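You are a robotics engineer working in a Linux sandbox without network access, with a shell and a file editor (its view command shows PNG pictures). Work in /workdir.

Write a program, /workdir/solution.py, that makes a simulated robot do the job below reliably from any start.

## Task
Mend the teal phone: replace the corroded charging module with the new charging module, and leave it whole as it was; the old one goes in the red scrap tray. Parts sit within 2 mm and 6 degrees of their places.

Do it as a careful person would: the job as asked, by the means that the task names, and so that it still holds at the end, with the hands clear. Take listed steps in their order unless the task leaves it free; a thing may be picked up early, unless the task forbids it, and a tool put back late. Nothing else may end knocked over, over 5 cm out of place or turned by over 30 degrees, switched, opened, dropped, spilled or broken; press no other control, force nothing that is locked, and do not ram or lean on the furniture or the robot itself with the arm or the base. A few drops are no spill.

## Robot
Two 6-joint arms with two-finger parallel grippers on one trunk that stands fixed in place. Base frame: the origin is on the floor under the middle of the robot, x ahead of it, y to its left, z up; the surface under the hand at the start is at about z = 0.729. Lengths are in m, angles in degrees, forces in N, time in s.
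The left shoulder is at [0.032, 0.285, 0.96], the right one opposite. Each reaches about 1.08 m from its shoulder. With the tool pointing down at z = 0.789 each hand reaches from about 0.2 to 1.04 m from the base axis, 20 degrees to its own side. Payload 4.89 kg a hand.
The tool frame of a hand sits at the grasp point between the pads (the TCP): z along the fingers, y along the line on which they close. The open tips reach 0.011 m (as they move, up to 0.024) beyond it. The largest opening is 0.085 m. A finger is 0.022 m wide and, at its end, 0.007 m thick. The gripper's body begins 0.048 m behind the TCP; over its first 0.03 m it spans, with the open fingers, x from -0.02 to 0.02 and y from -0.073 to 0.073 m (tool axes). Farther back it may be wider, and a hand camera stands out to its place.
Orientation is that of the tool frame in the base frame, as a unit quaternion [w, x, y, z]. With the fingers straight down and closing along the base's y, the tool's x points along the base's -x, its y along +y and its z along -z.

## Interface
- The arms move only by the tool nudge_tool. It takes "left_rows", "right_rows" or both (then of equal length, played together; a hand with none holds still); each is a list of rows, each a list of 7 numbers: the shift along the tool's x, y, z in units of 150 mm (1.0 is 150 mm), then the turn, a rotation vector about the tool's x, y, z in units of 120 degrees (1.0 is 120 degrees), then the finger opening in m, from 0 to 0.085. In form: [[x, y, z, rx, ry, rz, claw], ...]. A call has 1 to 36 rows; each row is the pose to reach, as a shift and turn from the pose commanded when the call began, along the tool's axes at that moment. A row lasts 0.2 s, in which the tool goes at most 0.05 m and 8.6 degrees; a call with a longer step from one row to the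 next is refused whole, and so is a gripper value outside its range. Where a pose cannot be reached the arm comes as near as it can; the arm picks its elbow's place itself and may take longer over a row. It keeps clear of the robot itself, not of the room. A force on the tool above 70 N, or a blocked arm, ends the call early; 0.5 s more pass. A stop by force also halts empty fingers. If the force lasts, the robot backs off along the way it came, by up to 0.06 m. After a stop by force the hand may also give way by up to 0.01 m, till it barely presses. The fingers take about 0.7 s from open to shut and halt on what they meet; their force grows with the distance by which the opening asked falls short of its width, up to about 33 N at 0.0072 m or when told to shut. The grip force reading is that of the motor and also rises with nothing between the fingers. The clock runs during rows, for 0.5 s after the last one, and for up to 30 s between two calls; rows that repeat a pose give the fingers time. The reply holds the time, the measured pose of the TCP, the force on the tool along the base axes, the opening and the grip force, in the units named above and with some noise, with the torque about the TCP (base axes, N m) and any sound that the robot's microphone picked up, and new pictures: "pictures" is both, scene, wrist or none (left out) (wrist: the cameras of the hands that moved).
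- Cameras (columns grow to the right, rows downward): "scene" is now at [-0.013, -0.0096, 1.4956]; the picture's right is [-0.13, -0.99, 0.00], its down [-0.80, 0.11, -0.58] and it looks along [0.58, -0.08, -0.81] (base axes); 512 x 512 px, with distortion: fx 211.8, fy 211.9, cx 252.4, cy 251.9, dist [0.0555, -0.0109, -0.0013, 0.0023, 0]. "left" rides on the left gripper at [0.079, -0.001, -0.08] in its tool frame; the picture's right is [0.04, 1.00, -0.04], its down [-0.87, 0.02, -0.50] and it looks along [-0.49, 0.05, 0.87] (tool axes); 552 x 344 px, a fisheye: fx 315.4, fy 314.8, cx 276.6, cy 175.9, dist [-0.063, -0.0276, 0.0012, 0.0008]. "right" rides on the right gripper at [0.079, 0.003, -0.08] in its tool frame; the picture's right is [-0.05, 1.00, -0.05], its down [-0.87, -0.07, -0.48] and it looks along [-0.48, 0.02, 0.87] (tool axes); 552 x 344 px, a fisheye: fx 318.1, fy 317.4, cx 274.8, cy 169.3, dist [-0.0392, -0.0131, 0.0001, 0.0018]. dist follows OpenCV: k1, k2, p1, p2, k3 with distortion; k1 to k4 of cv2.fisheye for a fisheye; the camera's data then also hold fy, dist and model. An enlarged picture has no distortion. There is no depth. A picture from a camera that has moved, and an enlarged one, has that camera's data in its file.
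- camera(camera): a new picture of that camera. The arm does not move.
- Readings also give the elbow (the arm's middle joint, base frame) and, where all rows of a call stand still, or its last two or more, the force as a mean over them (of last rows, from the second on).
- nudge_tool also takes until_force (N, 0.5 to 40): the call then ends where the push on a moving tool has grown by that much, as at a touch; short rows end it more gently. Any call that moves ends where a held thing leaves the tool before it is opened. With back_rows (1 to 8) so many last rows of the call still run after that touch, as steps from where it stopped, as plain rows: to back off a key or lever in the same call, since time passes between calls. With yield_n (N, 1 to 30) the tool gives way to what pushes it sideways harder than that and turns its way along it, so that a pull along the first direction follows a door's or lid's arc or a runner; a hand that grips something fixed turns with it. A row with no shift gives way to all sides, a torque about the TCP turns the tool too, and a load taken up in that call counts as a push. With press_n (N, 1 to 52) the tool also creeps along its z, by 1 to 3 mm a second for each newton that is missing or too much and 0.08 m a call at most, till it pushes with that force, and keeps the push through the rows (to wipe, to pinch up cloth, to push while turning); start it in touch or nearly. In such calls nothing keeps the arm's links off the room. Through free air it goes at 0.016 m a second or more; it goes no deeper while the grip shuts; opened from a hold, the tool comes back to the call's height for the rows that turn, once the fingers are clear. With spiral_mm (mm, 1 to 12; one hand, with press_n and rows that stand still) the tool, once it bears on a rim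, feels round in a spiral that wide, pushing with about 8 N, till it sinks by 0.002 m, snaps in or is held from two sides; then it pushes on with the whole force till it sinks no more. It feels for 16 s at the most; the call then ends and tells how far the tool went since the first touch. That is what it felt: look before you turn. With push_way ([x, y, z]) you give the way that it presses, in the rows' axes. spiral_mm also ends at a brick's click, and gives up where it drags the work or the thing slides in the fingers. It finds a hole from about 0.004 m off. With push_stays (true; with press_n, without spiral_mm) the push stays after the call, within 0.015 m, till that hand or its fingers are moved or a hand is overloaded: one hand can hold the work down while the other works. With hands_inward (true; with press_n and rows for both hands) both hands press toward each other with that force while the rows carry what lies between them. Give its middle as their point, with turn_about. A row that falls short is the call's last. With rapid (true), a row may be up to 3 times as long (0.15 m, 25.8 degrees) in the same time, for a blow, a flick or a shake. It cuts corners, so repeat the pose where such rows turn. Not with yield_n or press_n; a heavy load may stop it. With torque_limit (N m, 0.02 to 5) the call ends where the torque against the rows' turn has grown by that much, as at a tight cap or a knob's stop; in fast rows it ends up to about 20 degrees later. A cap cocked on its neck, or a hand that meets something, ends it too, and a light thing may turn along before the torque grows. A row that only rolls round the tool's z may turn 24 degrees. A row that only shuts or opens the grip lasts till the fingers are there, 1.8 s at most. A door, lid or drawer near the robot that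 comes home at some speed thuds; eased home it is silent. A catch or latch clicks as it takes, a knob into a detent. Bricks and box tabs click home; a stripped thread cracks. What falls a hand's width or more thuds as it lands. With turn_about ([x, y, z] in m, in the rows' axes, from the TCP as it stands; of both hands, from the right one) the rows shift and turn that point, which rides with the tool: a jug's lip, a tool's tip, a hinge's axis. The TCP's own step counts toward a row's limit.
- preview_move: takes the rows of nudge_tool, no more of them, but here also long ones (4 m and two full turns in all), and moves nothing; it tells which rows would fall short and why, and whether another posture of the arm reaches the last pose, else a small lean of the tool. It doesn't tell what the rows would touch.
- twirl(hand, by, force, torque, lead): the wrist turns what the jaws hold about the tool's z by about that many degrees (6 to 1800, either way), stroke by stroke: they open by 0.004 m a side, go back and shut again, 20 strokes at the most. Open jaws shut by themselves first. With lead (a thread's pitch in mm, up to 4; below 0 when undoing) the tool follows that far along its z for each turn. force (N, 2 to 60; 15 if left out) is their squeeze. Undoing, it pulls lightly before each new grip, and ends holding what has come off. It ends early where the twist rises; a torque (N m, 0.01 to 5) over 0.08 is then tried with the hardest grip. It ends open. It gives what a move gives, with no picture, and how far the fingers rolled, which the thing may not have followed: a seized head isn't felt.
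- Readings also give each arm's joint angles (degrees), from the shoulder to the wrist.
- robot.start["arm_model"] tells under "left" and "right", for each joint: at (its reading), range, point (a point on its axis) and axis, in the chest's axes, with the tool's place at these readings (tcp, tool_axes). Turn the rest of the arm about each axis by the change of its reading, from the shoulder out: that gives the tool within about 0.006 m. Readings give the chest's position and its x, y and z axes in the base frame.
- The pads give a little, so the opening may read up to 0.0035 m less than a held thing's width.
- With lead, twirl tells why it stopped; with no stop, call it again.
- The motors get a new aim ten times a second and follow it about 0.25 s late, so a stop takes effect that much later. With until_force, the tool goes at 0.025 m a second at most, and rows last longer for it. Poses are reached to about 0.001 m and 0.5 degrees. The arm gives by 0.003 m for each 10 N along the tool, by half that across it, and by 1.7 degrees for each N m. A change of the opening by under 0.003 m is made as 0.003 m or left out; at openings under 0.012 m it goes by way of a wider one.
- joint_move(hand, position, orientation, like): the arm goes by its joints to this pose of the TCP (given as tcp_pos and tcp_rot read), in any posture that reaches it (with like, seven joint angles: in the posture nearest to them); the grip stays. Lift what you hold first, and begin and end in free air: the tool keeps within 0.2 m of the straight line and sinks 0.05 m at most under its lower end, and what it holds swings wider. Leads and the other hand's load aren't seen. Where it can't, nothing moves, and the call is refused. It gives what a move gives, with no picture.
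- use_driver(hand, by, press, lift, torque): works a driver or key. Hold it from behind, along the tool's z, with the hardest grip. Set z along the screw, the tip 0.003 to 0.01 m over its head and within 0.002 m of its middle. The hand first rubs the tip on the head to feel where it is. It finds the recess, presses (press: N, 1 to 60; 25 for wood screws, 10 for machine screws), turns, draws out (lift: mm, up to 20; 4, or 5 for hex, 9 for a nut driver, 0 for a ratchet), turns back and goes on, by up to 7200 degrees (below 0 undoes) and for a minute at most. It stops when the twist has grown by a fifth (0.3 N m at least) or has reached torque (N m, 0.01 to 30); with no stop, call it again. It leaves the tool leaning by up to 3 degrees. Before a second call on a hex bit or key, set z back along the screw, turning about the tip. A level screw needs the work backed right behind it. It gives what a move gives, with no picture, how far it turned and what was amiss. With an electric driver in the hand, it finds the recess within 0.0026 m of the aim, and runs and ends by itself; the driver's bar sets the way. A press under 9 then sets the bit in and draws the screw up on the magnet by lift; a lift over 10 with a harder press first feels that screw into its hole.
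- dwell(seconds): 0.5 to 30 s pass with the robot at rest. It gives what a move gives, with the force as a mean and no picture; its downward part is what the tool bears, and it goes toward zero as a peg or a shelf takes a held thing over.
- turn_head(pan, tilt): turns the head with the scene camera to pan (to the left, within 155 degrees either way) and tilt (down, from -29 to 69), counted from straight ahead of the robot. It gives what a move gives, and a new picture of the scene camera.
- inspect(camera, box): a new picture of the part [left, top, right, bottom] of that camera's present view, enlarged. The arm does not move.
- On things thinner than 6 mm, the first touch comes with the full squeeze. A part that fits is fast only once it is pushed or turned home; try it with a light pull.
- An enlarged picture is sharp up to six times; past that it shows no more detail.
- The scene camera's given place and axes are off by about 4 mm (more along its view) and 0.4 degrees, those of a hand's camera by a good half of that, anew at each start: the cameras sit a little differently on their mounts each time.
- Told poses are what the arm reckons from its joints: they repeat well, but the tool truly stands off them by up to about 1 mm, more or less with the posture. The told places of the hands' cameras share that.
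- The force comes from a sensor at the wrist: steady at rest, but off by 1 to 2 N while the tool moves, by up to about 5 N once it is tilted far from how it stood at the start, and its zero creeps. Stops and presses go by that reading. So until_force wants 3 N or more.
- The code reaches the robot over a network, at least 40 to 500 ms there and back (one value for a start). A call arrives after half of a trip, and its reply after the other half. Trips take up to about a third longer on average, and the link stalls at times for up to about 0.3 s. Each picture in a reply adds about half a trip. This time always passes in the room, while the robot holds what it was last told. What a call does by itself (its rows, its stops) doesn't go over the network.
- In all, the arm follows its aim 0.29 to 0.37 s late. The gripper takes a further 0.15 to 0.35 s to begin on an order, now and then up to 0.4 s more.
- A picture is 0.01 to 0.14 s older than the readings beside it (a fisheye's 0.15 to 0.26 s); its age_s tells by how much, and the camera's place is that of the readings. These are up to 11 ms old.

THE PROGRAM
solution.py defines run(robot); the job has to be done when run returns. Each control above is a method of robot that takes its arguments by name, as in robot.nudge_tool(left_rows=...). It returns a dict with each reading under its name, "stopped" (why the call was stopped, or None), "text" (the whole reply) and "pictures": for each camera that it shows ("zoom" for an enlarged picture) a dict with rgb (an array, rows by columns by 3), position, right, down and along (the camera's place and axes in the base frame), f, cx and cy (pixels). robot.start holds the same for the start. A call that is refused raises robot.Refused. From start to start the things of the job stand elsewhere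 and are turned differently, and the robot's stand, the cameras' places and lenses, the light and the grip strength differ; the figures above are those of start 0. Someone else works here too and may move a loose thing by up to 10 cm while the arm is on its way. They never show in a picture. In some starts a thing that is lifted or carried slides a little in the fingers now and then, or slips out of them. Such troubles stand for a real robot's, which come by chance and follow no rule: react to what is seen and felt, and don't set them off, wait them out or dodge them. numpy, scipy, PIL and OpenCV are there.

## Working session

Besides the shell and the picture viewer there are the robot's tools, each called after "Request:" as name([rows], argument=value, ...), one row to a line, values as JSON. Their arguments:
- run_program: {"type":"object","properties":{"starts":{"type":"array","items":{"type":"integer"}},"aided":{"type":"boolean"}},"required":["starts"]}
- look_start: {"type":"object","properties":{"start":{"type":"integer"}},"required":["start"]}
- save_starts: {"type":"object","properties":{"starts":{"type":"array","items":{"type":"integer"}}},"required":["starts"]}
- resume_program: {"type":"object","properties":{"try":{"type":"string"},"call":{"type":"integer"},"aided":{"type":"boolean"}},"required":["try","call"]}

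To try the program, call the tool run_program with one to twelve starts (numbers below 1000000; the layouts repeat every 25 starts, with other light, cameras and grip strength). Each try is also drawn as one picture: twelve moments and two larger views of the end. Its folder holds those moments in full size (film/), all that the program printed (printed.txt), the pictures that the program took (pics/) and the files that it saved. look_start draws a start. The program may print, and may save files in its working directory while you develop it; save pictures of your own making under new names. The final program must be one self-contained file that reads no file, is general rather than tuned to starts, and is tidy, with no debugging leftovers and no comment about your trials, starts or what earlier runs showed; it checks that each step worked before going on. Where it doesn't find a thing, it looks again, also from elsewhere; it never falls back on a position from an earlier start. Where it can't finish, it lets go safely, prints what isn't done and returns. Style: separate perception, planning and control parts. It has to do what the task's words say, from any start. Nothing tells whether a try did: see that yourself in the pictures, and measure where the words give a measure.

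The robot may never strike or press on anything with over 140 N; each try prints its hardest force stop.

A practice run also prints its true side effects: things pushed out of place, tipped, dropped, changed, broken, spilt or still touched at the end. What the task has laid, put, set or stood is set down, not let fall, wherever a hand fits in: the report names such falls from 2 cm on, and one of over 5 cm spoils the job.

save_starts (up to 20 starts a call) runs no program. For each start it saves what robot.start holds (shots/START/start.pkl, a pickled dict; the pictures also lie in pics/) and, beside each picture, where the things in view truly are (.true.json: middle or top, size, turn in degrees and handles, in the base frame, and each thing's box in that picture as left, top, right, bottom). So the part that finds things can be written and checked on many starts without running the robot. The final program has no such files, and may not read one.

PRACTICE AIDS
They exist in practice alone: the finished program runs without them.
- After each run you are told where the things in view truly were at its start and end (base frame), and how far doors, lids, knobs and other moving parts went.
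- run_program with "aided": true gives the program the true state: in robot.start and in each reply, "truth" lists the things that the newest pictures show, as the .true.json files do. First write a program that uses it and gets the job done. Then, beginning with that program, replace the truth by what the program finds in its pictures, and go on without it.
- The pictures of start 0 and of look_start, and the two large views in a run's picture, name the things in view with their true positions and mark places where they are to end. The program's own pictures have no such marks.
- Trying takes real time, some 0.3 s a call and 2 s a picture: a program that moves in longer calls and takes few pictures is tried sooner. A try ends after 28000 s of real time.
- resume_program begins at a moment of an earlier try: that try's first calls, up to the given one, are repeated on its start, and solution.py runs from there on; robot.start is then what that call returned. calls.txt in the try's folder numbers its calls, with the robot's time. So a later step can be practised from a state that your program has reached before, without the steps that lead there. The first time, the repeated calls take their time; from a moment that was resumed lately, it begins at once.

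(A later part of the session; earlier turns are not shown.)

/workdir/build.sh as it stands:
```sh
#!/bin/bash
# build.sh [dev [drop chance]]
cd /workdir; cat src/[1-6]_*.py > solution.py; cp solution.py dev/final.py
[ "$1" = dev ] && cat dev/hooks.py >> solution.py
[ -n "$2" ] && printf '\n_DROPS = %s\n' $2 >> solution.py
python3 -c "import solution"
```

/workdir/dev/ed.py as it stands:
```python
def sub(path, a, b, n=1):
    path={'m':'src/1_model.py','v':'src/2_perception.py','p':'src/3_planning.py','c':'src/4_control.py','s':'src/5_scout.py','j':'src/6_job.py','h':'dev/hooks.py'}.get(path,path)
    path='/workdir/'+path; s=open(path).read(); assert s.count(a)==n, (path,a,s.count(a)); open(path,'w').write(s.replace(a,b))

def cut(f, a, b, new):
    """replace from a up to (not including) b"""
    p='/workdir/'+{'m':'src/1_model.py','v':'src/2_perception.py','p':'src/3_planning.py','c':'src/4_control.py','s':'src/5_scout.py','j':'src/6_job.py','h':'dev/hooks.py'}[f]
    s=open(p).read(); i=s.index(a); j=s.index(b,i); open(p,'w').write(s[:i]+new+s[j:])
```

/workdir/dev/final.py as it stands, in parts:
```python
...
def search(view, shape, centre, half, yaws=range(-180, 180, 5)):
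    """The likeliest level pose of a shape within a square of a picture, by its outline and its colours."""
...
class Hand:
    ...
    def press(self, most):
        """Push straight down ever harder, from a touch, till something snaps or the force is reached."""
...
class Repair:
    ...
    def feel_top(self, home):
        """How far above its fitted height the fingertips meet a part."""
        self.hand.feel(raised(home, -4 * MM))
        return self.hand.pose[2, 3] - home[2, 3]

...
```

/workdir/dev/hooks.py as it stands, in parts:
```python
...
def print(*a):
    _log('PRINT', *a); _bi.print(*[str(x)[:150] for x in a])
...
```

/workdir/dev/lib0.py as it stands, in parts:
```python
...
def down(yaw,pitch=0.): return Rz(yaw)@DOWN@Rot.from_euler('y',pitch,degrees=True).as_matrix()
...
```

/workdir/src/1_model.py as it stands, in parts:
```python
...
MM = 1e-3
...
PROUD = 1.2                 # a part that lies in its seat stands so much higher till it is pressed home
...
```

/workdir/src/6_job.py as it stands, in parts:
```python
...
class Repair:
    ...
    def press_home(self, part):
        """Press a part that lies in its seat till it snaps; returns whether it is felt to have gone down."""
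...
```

```bash
cd /workdir && for r in 051_start139 067_start417; do echo $r; grep -A22 -e "-press_home link strip" runs/$r/log.txt | cut -c1-190; grep -A60 -e "-press_home link strip" runs/$r/log.txt | grep -e rest -e proud; grep -e proud -e PRINT -e "press_home" runs/$r/log.txt | tr '\n' ';'; echo; done
```

```text
051_start139
209 403.8  -press_home link strip
210 407.0     mvL   tip (-1.0 -0.4 8.9 | 0.3 0.1 -0.1) err [-0.07  0.34 -0.32] w 0.0/0.0 g 36 f [-0.9 -0.3 -0.3] 
211 409.5     mvL F tip (-0.8 -0.3 3.7 | 0.3 0.1 -0.1) err [-0.16  0.17  0.  ] w 0.0/0.0 g 34 f [-0.6 -0.3  0.7] : the force on the tool changed by as much
212 410.9     mvL F tip (-0.8 -0.3 3.7 | 0.3 0.1 -0.1) err [-0.16  0.17  0.  ] w 0.0/0.0 g 34 f [-0.8  0.   0.9] : the force on the tool changed by as much
212 410.9   proud 1.1
213 412.1     mvL   tip (-0.9 -0.4 3.5 | 0.3 0.2 -0.1) err [-0.16  0.27 -1.8 ] w 0.0/0.0 g 34 f [-1.3  0.   4.1] 
214 413.5     mvL   tip (-0.7 -0.6 3.3 | 0.3 0.2 -0.1) err [-0.53  0.37 -3.6 ] w 0.0/0.0 g 34 f [-2.1  0.5  8.7] 
215 414.9     mvL   tip (-0.6 -0.5 3.2 | 0.4 0.1 -0.3) err [-0.63  0.24 -5.5 ] w 0.0/0.0 g 34 f [-1.3 -1.6 12.4] 
216 416.4     mvL   tip (-0.7 -0.7 3.0 | 0.3 0.0 -0.2) err [-0.7  0.3 -7.3] w 0.0/0.0 g 34 f [-1.4  0.7 14.9] 
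217 417.8     mvL   tip (-0.7 -0.7 2.7 | 0.3 0.0 -0.2) err [-0.79  0.41 -9.  ] w 0.0/0.0 g 34 f [-2.6  1.5 18.9] heard: snap 
218 419.8     mvL   tip (-0.7 -0.6 5.3 | 0.3 0.1 -0.1) err [-0.36  0.37  0.4 ] w 0.0/0.0 g 36 f [-0.9 -0.2 -0.3] heard: pop 
219 421.8     mvL F tip (-0.7 -0.8 3.4 | -0.2 0.1 -0.1) err [-0.46  0.59  0.01] w 0.0/0.0 g 35 f [-0.6  0.1  0.4] : the force on the tool changed by as much
220 423.1     mvL F tip (-0.7 -0.8 3.4 | -0.2 0.1 -0.1) err [-0.46  0.59  0.01] w 0.0/0.0 g 34 f [-0.5  0.2  0.6] : the force on the tool changed by as much
220 423.1   proud 0.8
221 424.3     mvL   tip (-1.0 -0.6 18.8 | -0.2 0.1 -0.1) err [-0.07  0.54  0.35] w 0.0/0.0 g 35 f [-0.3  0.  -0.8] 
221 424.3 == put_in speaker box
222 425.3     mvL   tip (-0.8 -0.9 35.9 | -0.2 0.1 -0.1) err [-0.37  0.74  0.08] w 0.0/0.0 g 35 f [-0.6  0.  -0.8] 
223 429.9     mvL   tip (-0.2 24.8 81.1 | 84.7 0.0 -0.2) err [ 0.18  0.3  -0.42] w 12.0/12.0 g 0 f [-0.1  0.  -0.6] 
224 429.9   screws 44 4 4
224 429.9   follow (0.0 0.0 0.0 | -0.0 0.0 0.0) 0.00
225 435.2     mvL   tip (-221.5 -38.0 25.2 | -0.1 -0.2 0.2) err [-0.12 -0.09  0.25] w 65.1/65.3 g 0 f [ 0.   0.1 -0.5] 
226 435.2   fit speaker box [45] score 0.97 seat (-172.6 -38.1 -27.9 | 0.1 -0.5 0.1) chg (0.2 -0.0 -0.0 | 0.0 -0.4 0.0) 
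226 435.2  -grasp speaker box
212 410.9   proud 1.1
220 423.1   proud 0.8
238 456.9   rest 0.0
245 468.9   proud 1.0
252 479.4   proud -0.3
147 291.3 PRINT Trying again: stopped in row 4 (left hand): the held thing left the tool; the commanded pose is now the measured one;174 341.3  -press_home new module;177 348.4   proud 1.4;187 363.5   proud -0.0;209 403.8  -press_home link strip;212 410.9   proud 1.1;220 423.1   proud 0.8;242 461.9  -press_home speaker box;245 468.9   proud 1.0;252 479.4   proud -0.3;274 518.9  -press_home battery;277 525.5   proud 1.0;286 539.1   proud -0.2;309 579.8  -press_home back cover;312 586.6   proud 1.0;321 600.3   proud -0.2;326 608.8 PRINT The phone is mended and the corroded module lies in the scrap tray.;
067_start417
 79 804.5  -press_home link strip
 80 807.9     mvL   tip (-0.6 0.1 8.7 | 0.1 0.2 -0.1) err [-0.25 -0.21 -0.22] w 0.0/0.0 g 23 f [ 0.7  0.  -0.3] 
 81 810.5     mvL F tip (-0.6 0.0 3.4 | 0.1 0.1 -0.1) err [-0.2  -0.07  0.  ] w 0.0/0.0 g 21 f [ 0.4 -0.5  0.7] : the force on the tool changed by as much
 82 811.9     mvL F tip (-0.7 -0.1 3.4 | 0.1 0.1 -0.1) err [-0.1   0.03  0.  ] w 0.0/0.0 g 21 f [-0.1 -0.5  0.7] : the force on the tool changed by as much
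 82 811.9   proud 0.9
 83 813.2     mvL   tip (-0.6 -0.2 3.2 | 0.1 0.1 -0.2) err [-0.2   0.13 -1.8 ] w 0.0/0.0 g 21 f [-0.8 -0.3  4.4] 
 84 814.8     mvL   tip (-0.6 -0.2 3.1 | 0.2 -0.1 -0.2) err [-0.2   0.16 -3.7 ] w 0.0/0.0 g 21 f [0.7 0.3 8.4] 
 85 816.3     mvL   tip (-0.7 -0.3 3.0 | 0.2 -0.1 -0.2) err [-0.08  0.38 -5.6 ] w 0.0/0.0 g 21 f [-0.4  1.1 12.6] 
 86 817.8     mvL   tip (-0.6 -0.2 2.7 | 0.2 -0.1 -0.2) err [-0.13  0.52 -7.3 ] w 0.0/0.0 g 21 f [-1.1  1.5 14.8] heard: snap 
 87 819.8     mvL   tip (-1.3 0.1 5.5 | 0.1 0.2 -0.1) err [ 0.5   0.03 -0.1 ] w 0.0/0.0 g 22 f [ 0.1  0.1 -0.6] 
 88 821.7     mvL F tip (-1.4 -0.0 3.1 | 0.1 0.1 -0.1) err [ 0.59  0.12 -0.  ] w 0.0/0.0 g 22 f [0.2 0.2 0.9] : the force on the tool changed by as much
 89 823.2     mvL F tip (-1.4 0.0 3.1 | -0.2 -0.3 0.2) err [ 0.69  0.22 -0.01] w 0.0/0.0 g 23 f [-0.4  0.3  0.7] : the force on the tool changed by as much
 89 823.2   proud 0.6
 90 824.3     mvL   tip (-1.4 0.2 18.1 | -0.1 -0.2 0.1) err [ 0.75 -0.01  0.35] w 0.0/0.0 g 22 f [-0.2 -0.2 -0.8] 
 90 824.3 PRINT The phone is mended and the corroded module lies in the scrap tray.
 90 824.3  -let_go
 91 829.3     mvL   tip (-128.3 261.3 423.5 | -11.9 -0.3 0.2) err [3.1 1.  1.2] w 0.0/0.0 g 23 f [ 0.3 -0.5 -0.2] 
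 91 829.3 real 187 s cpu 15 s pics 25
 82 811.9   proud 0.9
 89 823.2   proud 0.6
 79 804.5  -press_home link strip; 82 811.9   proud 0.9; 89 823.2   proud 0.6; 90 824.3 PRINT The phone is mended and the corroded module lies in the scrap tray.;
```

```bash
cd /workdir && cat > dev/pops.py <<'E'
import glob,re,os,sys
for r in sorted(glob.glob('/workdir/runs/0*')):
    f=r+'/log.txt'
    if not os.path.exists(f) or int(os.path.basename(r)[:3])<int(sys.argv[1]): continue
    cur=None; out=[]
    for l in open(f):
        if '== put_in' in l: cur=l.split('put_in')[1].split()[-1][:3]; out.append('|'+cur)
        elif '== ' in l: cur=None
        elif cur and '-press_home' in l: out.append('P')
        elif cur and 'heard' in l and ' mv' in l: out.append(re.search(r'heard: ([a-z ,]+)',l)[1].strip().replace(' ','_'))
    s=' '.join(out)
    if s!='|mod P snap |str P snap |box P snap |bat P snap |cov P snap': print(os.path.basename(r),s)
E
python3 dev/pops.py 30; grep -n "heard" runs/059_start314/calls.txt | cut -c1-200 | head -30
```

```text
030_start50 
031_start51 |str |str |str |str |str |str |str |str |str P snap
032_start53 |box P snap
033_start51 |str |str |str |str |str P snap
034_start75 |mod P snap |str |str |str |str |str |str |str |str |str |str |str |str
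034_start76 |mod |mod |mod |mod P snap |str |str |str P snap |box |box P snap |bat P snap |cov P snap
034_start77 |mod |mod P snap |str |str P snap |box |box P snap |bat |bat P snap |cov |cov P snap
034_start78 |mod |mod P snap |str |str P snap |box |box P snap |bat |bat P snap |cov |cov P snap
034_start79 |mod |mod P snap |str |str P snap |box P snap |bat |bat P snap |cov P snap
034_start80 |mod |mod P snap |str |str |str P snap |box |box P snap |bat P snap |cov |cov P snap
034_start81 |mod |mod |mod P snap |str |str P snap |box P snap |bat |bat P snap |cov |cov P snap
034_start82 |mod |mod P snap |str |str P snap |box |box P snap |bat |bat P snap |cov |cov P snap
034_start83 |mod |mod |mod |mod |mod |mod P snap |str |str P snap |box |box |box |box |box |box |box |box |box |box P snap |bat P snap |cov |cov P snap
034_start84 |mod |mod P snap |str P snap |box |box P snap |bat P snap |cov |cov P snap
035_start101 |mod P snap |str |str P snap |box P snap |bat P snap |cov P snap
035_start103 
036_start127 |mod P snap |str |str |str P snap |box P snap |bat P snap |cov P snap
036_start130 |mod |mod |mod P snap |str P snap |box P snap |bat P snap |cov P snap
038_start13 |mod P snap |str P snap |box P snap |bat |bat P snap |cov P snap
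038_start150 |mod |mod P snap |str P |box |box P snap |bat P snap,_snap |cov P snap
038_start152 |mod P snap |str |str P |box P snap |bat P snap,_snap |cov P snap
038_start153 |mod P snap |str |str P |box P snap |bat P snap,_snap |cov |cov P snap
039_start13 
040_start13 
041_start151 |mod P snap |str P snap |box P snap |bat |bat P snap |cov P snap
041_start155 |mod P snap |str |str |str P snap |box P snap |bat P snap |cov P snap
041_start38 |mod |mod |mod P |mod P snap |str P snap |box P snap |bat P snap |cov P snap
041_start88 |mod P snap |str P snap_stops_so_far |str P |box P snap_stops_so_far |bat P snap_stops_so_far |cov P snap_stops_so_far
042_start13 
043_start13 
044_start113 
044_start138 
044_start163 
044_start38 
044_start63 
044_start86 
044_start88 
044_start89 
047_start88 
048_start38 |mod |mod P snap_stops_so_far
049_start111 
049_start175 
049_start176 
049_start177 
049_start188 
049_start87 
050_start188 
051_start137 |mod |mod P snap |str P snap |box P snap |bat P snap |cov P snap
051_start139 |mod |mod P snap |str P snap pop |box P snap |bat P snap,_snap |cov P snap
051_start157 |mod P snap |str P snap |box P snap |bat |bat P snap |cov P snap
051_start158 |mod P snap |str P snap |box P snap |bat P snap |cov |cov P snap
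052_start161 |mod |mod |mod P snap |str |str P snap |box |box P snap |bat |bat |bat P snap |cov P snap
052_start162 |mod P snap |str |str |str P snap |box |box P snap |bat |bat P snap |cov |cov P snap
052_start164 |mod P snap |str |str P snap |box P snap |bat |bat P snap |cov |cov P snap
052_start186 |mod P snap |str |str P snap |box P snap |bat |bat P snap |cov P snap
052_start187 |mod P snap |str P snap |box |box P snap |bat |bat |bat |bat P snap |cov |cov P snap
052_start238 |mod P snap |str |str |str P snap |box P snap |bat P snap |cov |cov |cov P snap
056_start16 |mod |mod |mod P snap |str P snap |box P snap |bat P snap |cov P snap
056_start40 |mod |mod P snap |str P snap |box P snap |bat P snap |cov P snap
056_start41 |mod |mod |mod P snap |str P snap |box P snap |bat |bat P snap |cov P snap
056_start47 |mod |mod P snap |str |str P snap |box P snap |bat P snap |cov P snap
056_start66 |mod |mod |mod P snap |str |str |str P snap |box P snap |bat P snap |cov P snap
057_start67 |mod P snap |str P snap |box |box P snap |bat P snap |cov P snap
057_start92 |mod P snap |str P snap |box P snap |bat P snap |cov |cov P snap
060_start314 |mod P snap |str P snap |box P snap |bat P snap |cov |cov |cov P snap
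061_start322 |mod |mod |mod |mod |mod |mod |mod |mod |mod |mod |mod |mod
062_start322 |mod |mod P snap
063_start322 |mod |mod |mod |mod P snap
064_start400 |mod |mod P snap |str |str P snap |box P snap |bat |bat |bat |bat P snap |cov |cov P snap
064_start402 |mod |mod P snap |str |str P snap |box P snap |bat |bat P snap |cov |cov P snap
064_start405 |mod |mod |mod |mod |mod |mod P snap |str |str P snap |box |box P snap |bat |bat P snap |cov |cov P snap
064_start409 |mod |mod P snap |str |str P snap |box |box P snap |bat |bat P snap |cov |cov P snap
064_start411 |mod |mod P snap |str |str P snap |box |box P snap |bat |bat P snap |cov P snap
064_start414 |mod |mod P snap |str |str |str |str P snap |box |box P snap |bat |bat |bat P snap |cov |cov P snap
064_start416 |mod |mod P snap |str |str P snap |box |box P snap |bat |bat P snap |cov |cov P snap
064_start417 |mod |mod P snap |str |str |str |str |str |str |str |str |str |str |str |str
064_start418 |mod |mod |mod |mod |mod P snap |str |str |str |str P snap |box |box P snap |bat |bat P snap |cov |cov P snap
064_start419 |mod P snap |str |str P snap |box |box P snap |bat |bat P snap |cov |cov P snap
064_start421 |mod |mod P snap |str |str P snap |box |box P snap |bat |bat P snap |cov |cov P snap
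064_start422 |mod |mod P snap |str |str |str P snap |box |box P snap |bat |bat P snap |cov |cov P snap
065_start417 |str |str |str P snap
066_start417 |str |str |str P snap
067_start417 |str P snap
```

```bash
cd /workdir && for r in 068 069 070 071; do echo == $r; cat runs/${r}_start314/printed.txt | cut -c1-300 | head -20; done; cat solution.py; sed -n 195,225p runs/059_start314/calls.txt | cut -c1-160
```

```text
== 068
385.7 [0.6749, 0.1571, 0.7921] [-0.5, -0.7, 1.6] stopped in row 4 (left hand): the force on the tool changed  []
387.1 [0.675, 0.157, 0.7921] [-0.4, -0.4, 1.5] stopped in row 4 (left hand): the force on the tool changed 
388.6 [0.675, 0.1569, 0.7921] [0.0, -0.4, 1.8] stopped in row 4 (left hand): the force on the tool changed 
== 069
380.2 [0.675, 0.1567, 0.7912] [-2.5, -0.2, 18.7]  ['heard: snap']
381.5 [0.675, 0.1566, 0.7917] [-0.6, 0.0, 2.5] stopped in row 3 (left hand): the force on the tool changed 
383.0 [0.6743, 0.157, 0.7919] [0.3, 0.2, 1.5] stopped in row 3 (left hand): the force on the tool changed 
== 070
319.2 [0.6304, 0.1374, 0.7936] [-2.4, 0.2, 24.8]  ['heard: snap']
== 071
324.8 [0.6303, 0.1373, 0.794] [-0.7, -0.1, 1.2] stopped in row 4 (left hand): the force on the tool changed  []
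def run(robot):
    s = robot.start
    print(s["time"], s["left_tcp_pos"], s["left_wrist_force"], (s["stopped"] or "")[:60], [l for l in s["text"].splitlines() if l.startswith("heard")])
195 384.2 s nudge_tool
196 385.7 s nudge_tool
197 386.7 s nudge_tool
198 389.6 s nudge_tool
199 389.8 s inspect
200 392.0 s nudge_tool
201 393.4 s nudge_tool
202 395.5 s nudge_tool
203 397.6 s nudge_tool
204 399.0 s nudge_tool
205 401.3 s nudge_tool
206 402.6 s nudge_tool
207 406.6 s nudge_tool
208 407.7 s nudge_tool
209 410.9 s nudge_tool
210 413.4 s nudge_tool
211 414.8 s nudge_tool
212 416.6 s nudge_tool
213 418.3 s nudge_tool
214 419.3 s nudge_tool
215 423.4 s nudge_tool
216 423.6 s inspect
217 428.6 s nudge_tool
218 428.9 s inspect
219 431.1 s nudge_tool
220 433.9 s nudge_tool
221 436.0 s nudge_tool
222 438.0 s nudge_tool
223 439.5 s nudge_tool
224 441.0 s nudge_tool
225 445.2 s nudge_tool
```

```bash
cd /workdir && sed -n 188,196p runs/059_start314/calls.txt
```

```text
188 373.0 s nudge_tool
189 374.3 s nudge_tool
190 375.8 s nudge_tool
191 377.3 s nudge_tool
192 378.8 s nudge_tool
193 380.2 s nudge_tool
194 382.3 s nudge_tool
195 384.2 s nudge_tool
196 385.7 s nudge_tool
```

Request:
resume_program(try="059_start314", call=194)

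```text
start 314: the program ran to its end; ended at 382 s after 0 calls; force stops 0; side effects: the hand isn't clear of cp frame; picture: runs/072_start314/film.png
truly, at the start (base frame, m): phone body middle [0.676, 0.157, 0.767], turned -66.0 degrees; charging module middle [0.635, 0.001, 0.755], turned -93.0 degrees; teal back cover middle [0.676, 0.157, 0.771], turned -66.0 degrees; scrap top [0.731, -0.085, 0.75], turned 154.0 degrees; phone holder middle [0.676, 0.157, 0.755], turned -66.0 degrees; port repair parts board middle [0.688, 0.138, 0.746], turned -83.0 degrees; red scrap tray middle [0.731, -0.085, 0.756], turned 154.0 degrees
truly, at the end (base frame, m): phone body middle [0.675, 0.157, 0.767], turned -66.0 degrees; charging module middle [0.635, 0.139, 0.768], turned -66.0 degrees; link strip middle [0.674, 0.157, 0.771], turned -65.0 degrees; speaker box middle [0.494, 0.041, 0.742], turned -66.0 degrees; flat battery middle [0.456, 0.29, 0.741], turned -66.0 degrees; teal back cover middle [0.437, 0.155, 0.744], turned -66.0 degrees; corroded charging module middle [0.732, -0.089, 0.752], turned -115.0 degrees; scrap top [0.731, -0.085, 0.75], turned 154.0 degrees; phone holder middle [0.675, 0.157, 0.755], turned -66.0 degrees; port repair parts board middle [0.688, 0.138, 0.746], turned -83.0 degrees; red scrap tray middle [0.731, -0.085, 0.756], turned 154.0 degrees; port repair leaflet middle [0.952, 0.132, 0.871], turned -84.0 degrees
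382.3 [0.6748, 0.1566, 0.794] [-0.7, 0.6, 0.3]  ['heard: pop']
```

```bash
cd /workdir && PYTHONPATH=dev python3 - <<'E'
from ed import sub
sub('j','''        """Press a part that lies in its seat till it snaps; returns whether it is felt to have gone down."""
''','''        """Press a part that lies in its seat till it snaps, anew if it pops up; returns whether it is felt down."""
''')
sub('j','''        if proud < (PROUD + 1.5) * MM:
            hand.press(most=48)
            proud = self.feel_top(home)
''','''        for _ in range(3 if proud < (PROUD + 1.5) * MM else 0):
            hand.press(most=48)
            proud = self.feel_top(home)
            if "pop" not in hand.sounds:
                break
            hand.sounds = ""
''')
E
cat dev/resume.py dev/resume_tail.py; grep -n -e "== " -e "-press_home" runs/060_start314/log.txt
```

```text
"""resume.py [-n steps] run:call ... [script.py] : build a dev solution.py that goes on from any of these logged calls (script defines go(rep))"""
import sys, base64, zlib, subprocess, re; sys.path.insert(0,'/workdir/dev')
from replay import *
def state(run,N):
    run='/workdir/runs/'+run; cache=run+'/state%d.pkl'%N
    drops=sum(int(l.split()[0])<N for l in open(run+'/log.txt') if '  DROP' in l); print(os.path.basename(run),'real call',N+drops)
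    if os.path.exists(cache): return pickle.load(open(cache,'rb'))
    m=module(run+'/solution.py','old'); m._DROPS=0; f=Fake(run); f.calls=f.calls[:N]; lens=f.start['pictures']
    cur=[0]; old=m.Repair.persist
    def persist(s,*a): old(s,*a); cur[0]+=1
    m.Repair.persist=persist
    last={}; play=m.Hand._play
    def _play(h,*a,**k):
        r=play(h,*a,**k); last[h.side]=h.opening; return r
    m.Hand._play=_play
    pics=[]; init=m.View.__init__; seen=[]; fp=m.Scout.find_phone
    def vinit(v,p,c): init(v,p,c); c.name=='scene' and pics.append((p,v))
    m.View.__init__=vinit
    m.Scout.find_phone=lambda s:(seen.append(fp(s)),seen[-1])[1]
    cwd=os.getcwd(); os.chdir(tempfile.mkdtemp()); so=sys.stdout; sys.stdout=open(os.devnull,'w')
    try: m._run(m._Robot(f))
    except End: pass
    os.chdir(cwd); sys.stdout=so; r=m._S['rep']; b=r.bench; sc=r.scout; v=pics[0][1]
    scorr=sc.scene.correction if isinstance(seen[0],tuple) else m.pose((b.phone[:3,3]-v.slide(seen[0][:3,3],b.phone[2,3]))@v.told[:3,:3])
    keep=b.mat_room>0.03
    st=dict(step=cur[0],phone=b.phone,scale=b.scale,places={p.name:v for p,v in b.places.items()},fitted=[p.name for p in b.fitted],tray=b.tray,mat=(b.mat_points[keep].astype('f4'),b.mat_room[keep].astype('f4')),
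      corr=sc.wrist.correction,scorr=scorr,first=pics[1][0],bal=(sc.wrist.balance,sc.scene.balance),mount=(sc.wrist.mount,sc.scene.mount),held=r.held and r.held.name,grip=r.grip,hold=getattr(r,'hold',None) and r.hold.__dict__,aim=r.hand.aim,opening=last[r.hand.side],side=r.hand.side,span=m.Arm.SPAN,up=m.UPRIGHT_REACH,haim=r.helper.aim,lens=lens,landmarks=getattr(sc,'landmarks',None),time=m._S['t'])
    print(' step',cur[0],r.steps()[cur[0]][0],'held',st['held']); pickle.dump(st,open(cache,'wb')); return st
A=sys.argv[1:]; n=99
if A[0]=='-n': n=int(A[1]); A=A[2:]
S=[state(a.split(':')[0],int(a.split(':')[1])) for a in A if ':' in a]
subprocess.run(['./build.sh','dev'])
with open('solution.py','a') as o:
    o.write('\n_STATE=%r\n_NSTEPS=%d\n'%(base64.b64encode(zlib.compress(pickle.dumps(S))),n))
    o.write(open('dev/resume_tail.py').read())
    if A[-1].endswith('.py'): o.write(open(A[-1]).read()+'\nRepair.steps=lambda s:[("go",lambda: go(s))]\nATTEMPTS=1\n')
import base64 as _b64, zlib as _zl
_sts = _pk.loads(_zl.decompress(_b64.b64decode(_STATE))); _st = {}; _init0 = Repair.__init__; _steps0 = Repair.steps
def _init(s, robot):
    _st.update(min(_sts, key=lambda x: abs(x['time'] - robot.start['time'])))
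    robot.start = dict(robot.start, pictures=_st['lens'], arm_model=robot.start.get('arm_model') or {'right': {'point': [[0.06, -0.42, 0]]}, 'left': {'point': [[0.06, 0.42, 0]]}})
    _init0(s, robot); P = {p.name: p for p in OTHER_SIDE}; sc = s.scout
    if _st['side'] != s.hand.side: s.hand, s.helper = s.helper, s.hand; sc.hand = s.hand
    Arm.SPAN = _st['span']; globals()['UPRIGHT_REACH'] = _st['up']; s.helper.aim = _st['haim']
    b = s.bench = sc.bench = Bench(_st['phone'], _st['scale'], s.hand.arm)
    b.places = {P[k]: v for k, v in _st['places'].items()}; b.fitted = {P[k] for k in _st['fitted']}; b.tray = _st['tray']; b.mat_points, b.mat_room = (x.astype(float) for x in _st['mat'])
    sc.wrist.correction = _st['corr']; sc.wrist.balance, sc.scene.balance = _st['bal']; sc.wrist.mount, sc.scene.mount = _st['mount']
    sc.scene.correction = _st['scorr']; sc.first_view = View(_st['first'], sc.scene)
    sc.landmarks = _st.get('landmarks') or [(SURVEY_STATIONS[1], SCREWS * b.unit)]
    s.held = P.get(_st['held']); s.grip = _st['grip']; s.hold = _st['hold'] and Hold(**_st['hold']); s.hand.aim = s.hand.pose if _st['aim'] is None else _st['aim']; s.hand.opening = _st['opening']; s.hand.loaded = bool(s.held)
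Repair.__init__ = _init
Repair.steps = lambda s: _steps0(s)[_st['step']:][:_NSTEPS]
47: 24  50.5 == take_out back cover
73: 42  90.6 == take_out battery
100: 61 129.3 == take_out speaker box
127: 80 168.6 == take_out link strip
154: 99 207.2 == scrap corroded module
188:125 253.1 == put_in new module
268:151 305.3  -press_home new module
285:165 329.0 == put_in link strip
314:186 368.4  -press_home link strip
327:196 386.2 == put_in speaker box
356:217 426.5  -press_home speaker box
372:230 448.7 == put_in battery
401:251 488.1  -press_home battery
415:262 507.4 == put_in back cover
432:274 532.8 == put_in back cover
503:292 570.3 == put_in back cover
582:317 618.7  -press_home back cover
597:329 639.4 == scrap corroded module
```

```bash
cd /workdir && grep -n -A22 "def press_home" src/6_job.py && sed -n 180,188p runs/059_start314/calls.txt && cat > dev/p1.py <<'E'
def go(rep):
    rep.hand.aim = rep.hand.pose
    print("home", rep.press_home(STRIP))
    print("sounds", rep.hand.sounds)
E
python3 dev/resume.py -n 1 060_start314:187 dev/p1.py
```

```text
223:    def press_home(self, part):
224-        """Press a part that lies in its seat till it snaps, anew if it pops up; returns whether it is felt down."""
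225-        bench, hand = self.bench, self.hand
226-        home, opening = bench.touch(part, Hold(0, 0))
227-        hand.travel(raised(home, 6 * MM), bench.travel_level, opening)
228-        hand.sounds = ""
229-        proud = self.feel_top(home)
230-        for _ in range(3 if proud < (PROUD + 1.5) * MM else 0):
231-            hand.press(most=48)
232-            proud = self.feel_top(home)
233-            if "pop" not in hand.sounds:
234-                break
235-            hand.sounds = ""
236-        hand.move(at_height(home, bench.travel_level), settle=0)
237-        if "snap" in hand.sounds or abs(proud) < 0.5 * MM:
238-            bench.fitted.add(part)
239-            bench.places[part] = bench.seat(part)
240-        return part in bench.fitted and abs(proud) < PROUD * MM
241-
242-    # ---- the steps
243-
244-    def choose_hand(self):
245-        self.helper.withdraw()
180 358.8 s nudge_tool
181 360.2 s nudge_tool
182 362.5 s nudge_tool
183 363.7 s nudge_tool
184 365.8 s nudge_tool
185 366.0 s inspect
186 369.2 s nudge_tool
187 371.5 s nudge_tool
188 373.0 s nudge_tool
060_start314 real call 187
 step 9 fit the link strip held None
```

Request:
resume_program(try="059_start314", call=194)

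```text
start 314: the program ran to its end; ended at 404 s after 12 calls; force stops 0; side effects: none; picture: runs/073_start314/film.png
truly, at the start (base frame, m): phone body middle [0.676, 0.157, 0.767], turned -66.0 degrees; charging module middle [0.635, 0.001, 0.755], turned -93.0 degrees; teal back cover middle [0.676, 0.157, 0.771], turned -66.0 degrees; scrap top [0.731, -0.085, 0.75], turned 154.0 degrees; phone holder middle [0.676, 0.157, 0.755], turned -66.0 degrees; port repair parts board middle [0.688, 0.138, 0.746], turned -83.0 degrees; red scrap tray middle [0.731, -0.085, 0.756], turned 154.0 degrees
truly, at the end (base frame, m): phone body middle [0.675, 0.157, 0.767], turned -66.0 degrees; charging module middle [0.635, 0.139, 0.768], turned -66.0 degrees; link strip middle [0.674, 0.157, 0.769], turned -65.0 degrees; speaker box middle [0.494, 0.041, 0.742], turned -66.0 degrees; flat battery middle [0.456, 0.29, 0.741], turned -66.0 degrees; teal back cover middle [0.437, 0.155, 0.744], turned -66.0 degrees; corroded charging module middle [0.732, -0.089, 0.752], turned -115.0 degrees; scrap top [0.731, -0.085, 0.75], turned 154.0 degrees
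home True
sounds heard: snap
The phone is mended and the corroded module lies in the scrap tray.
```

```bash
cd /workdir && cut -c1-170 runs/073_start314/log.txt
```

```text
  0   0.0  -press_home link strip
  1 383.3     mvL   tip (-1.4 -0.3 19.1 | -0.4 0.0 -0.2) err [ 0.4  -0.    0.04] w 0.0/0.0 g 27 f [-0.8  0.5 -0.4] 
  2 385.0     mvL   tip (-0.8 0.3 8.7 | 0.2 -0.2 0.2) err [ 0.1  -0.15 -0.12] w 0.0/0.0 g 26 f [-0.6  0.4  0.7] 
  3 387.5     mvL F tip (-0.8 0.6 3.5 | 0.2 -0.2 0.2) err [ 0.18 -0.42  0.  ] w 0.0/0.0 g 23 f [-1.2  0.4  1.3] : the force on the tool changed by as much
  4 388.9     mvL F tip (-0.8 0.6 3.5 | 0.2 -0.2 0.2) err [ 0.18 -0.42  0.  ] w 0.0/0.0 g 23 f [-1.1  0.2  2. ] : the force on the tool changed by as much
  4 388.9   proud 0.9
  5 390.2     mvL   tip (-0.8 0.6 3.3 | 0.1 -0.2 0.2) err [ 0.18 -0.42 -1.8 ] w 0.0/0.0 g 23 f [-2.   0.8  4.9] 
  6 391.6     mvL   tip (-0.6 0.4 3.1 | 0.1 -0.2 0.2) err [-0.16 -0.23 -3.6 ] w 0.0/0.0 g 23 f [-2.9  1.   9.3] 
  7 393.1     mvL   tip (-0.7 0.7 2.2 | 0.2 -0.3 0.2) err [-0.23 -0.31 -4.7 ] w 0.0/0.0 g 23 f [-1.9  1.8 11.4] heard: snap 
  8 394.7     mvL   tip (-0.7 0.4 5.2 | 0.2 -0.2 0.2) err [ 0.08 -0.32  0.3 ] w 0.0/0.0 g 26 f [-0.1  0.8  0.3] 
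  9 396.6     mvL F tip (-0.5 0.4 2.5 | 0.2 -0.2 0.2) err [-0.11 -0.33  0.  ] w 0.0/0.0 g 23 f [-0.7  0.1  1.3] : the force on the tool changed by as much
 10 398.0     mvL F tip (-0.5 0.4 2.5 | 0.2 -0.2 0.2) err [-0.11 -0.33  0.  ] w 0.0/0.0 g 23 f [-0.5 -0.1  1.5] : the force on the tool changed by as much
 10 398.0   proud -0.1
 11 399.1     mvL   tip (-1.0 0.5 19.0 | 0.2 0.2 -0.1) err [ 0.3  -0.45  0.14] w 0.0/0.0 g 27 f [-0.7  0.6  0.2] 
 11 399.1 PRINT home True
 11 399.1 PRINT sounds heard: snap
 11 399.1 PRINT The phone is mended and the corroded module lies in the scrap tray.
 11 399.1  -let_go
 12 403.7     mvL   tip (-152.0 236.0 411.9 | -24.2 0.2 -0.3) err [-0.6 -0.9 -0.4] w 0.0/0.0 g 26 f [-0.4  0.5  0.3] 
 12 403.7 real 24 s cpu 0 s pics 0
```

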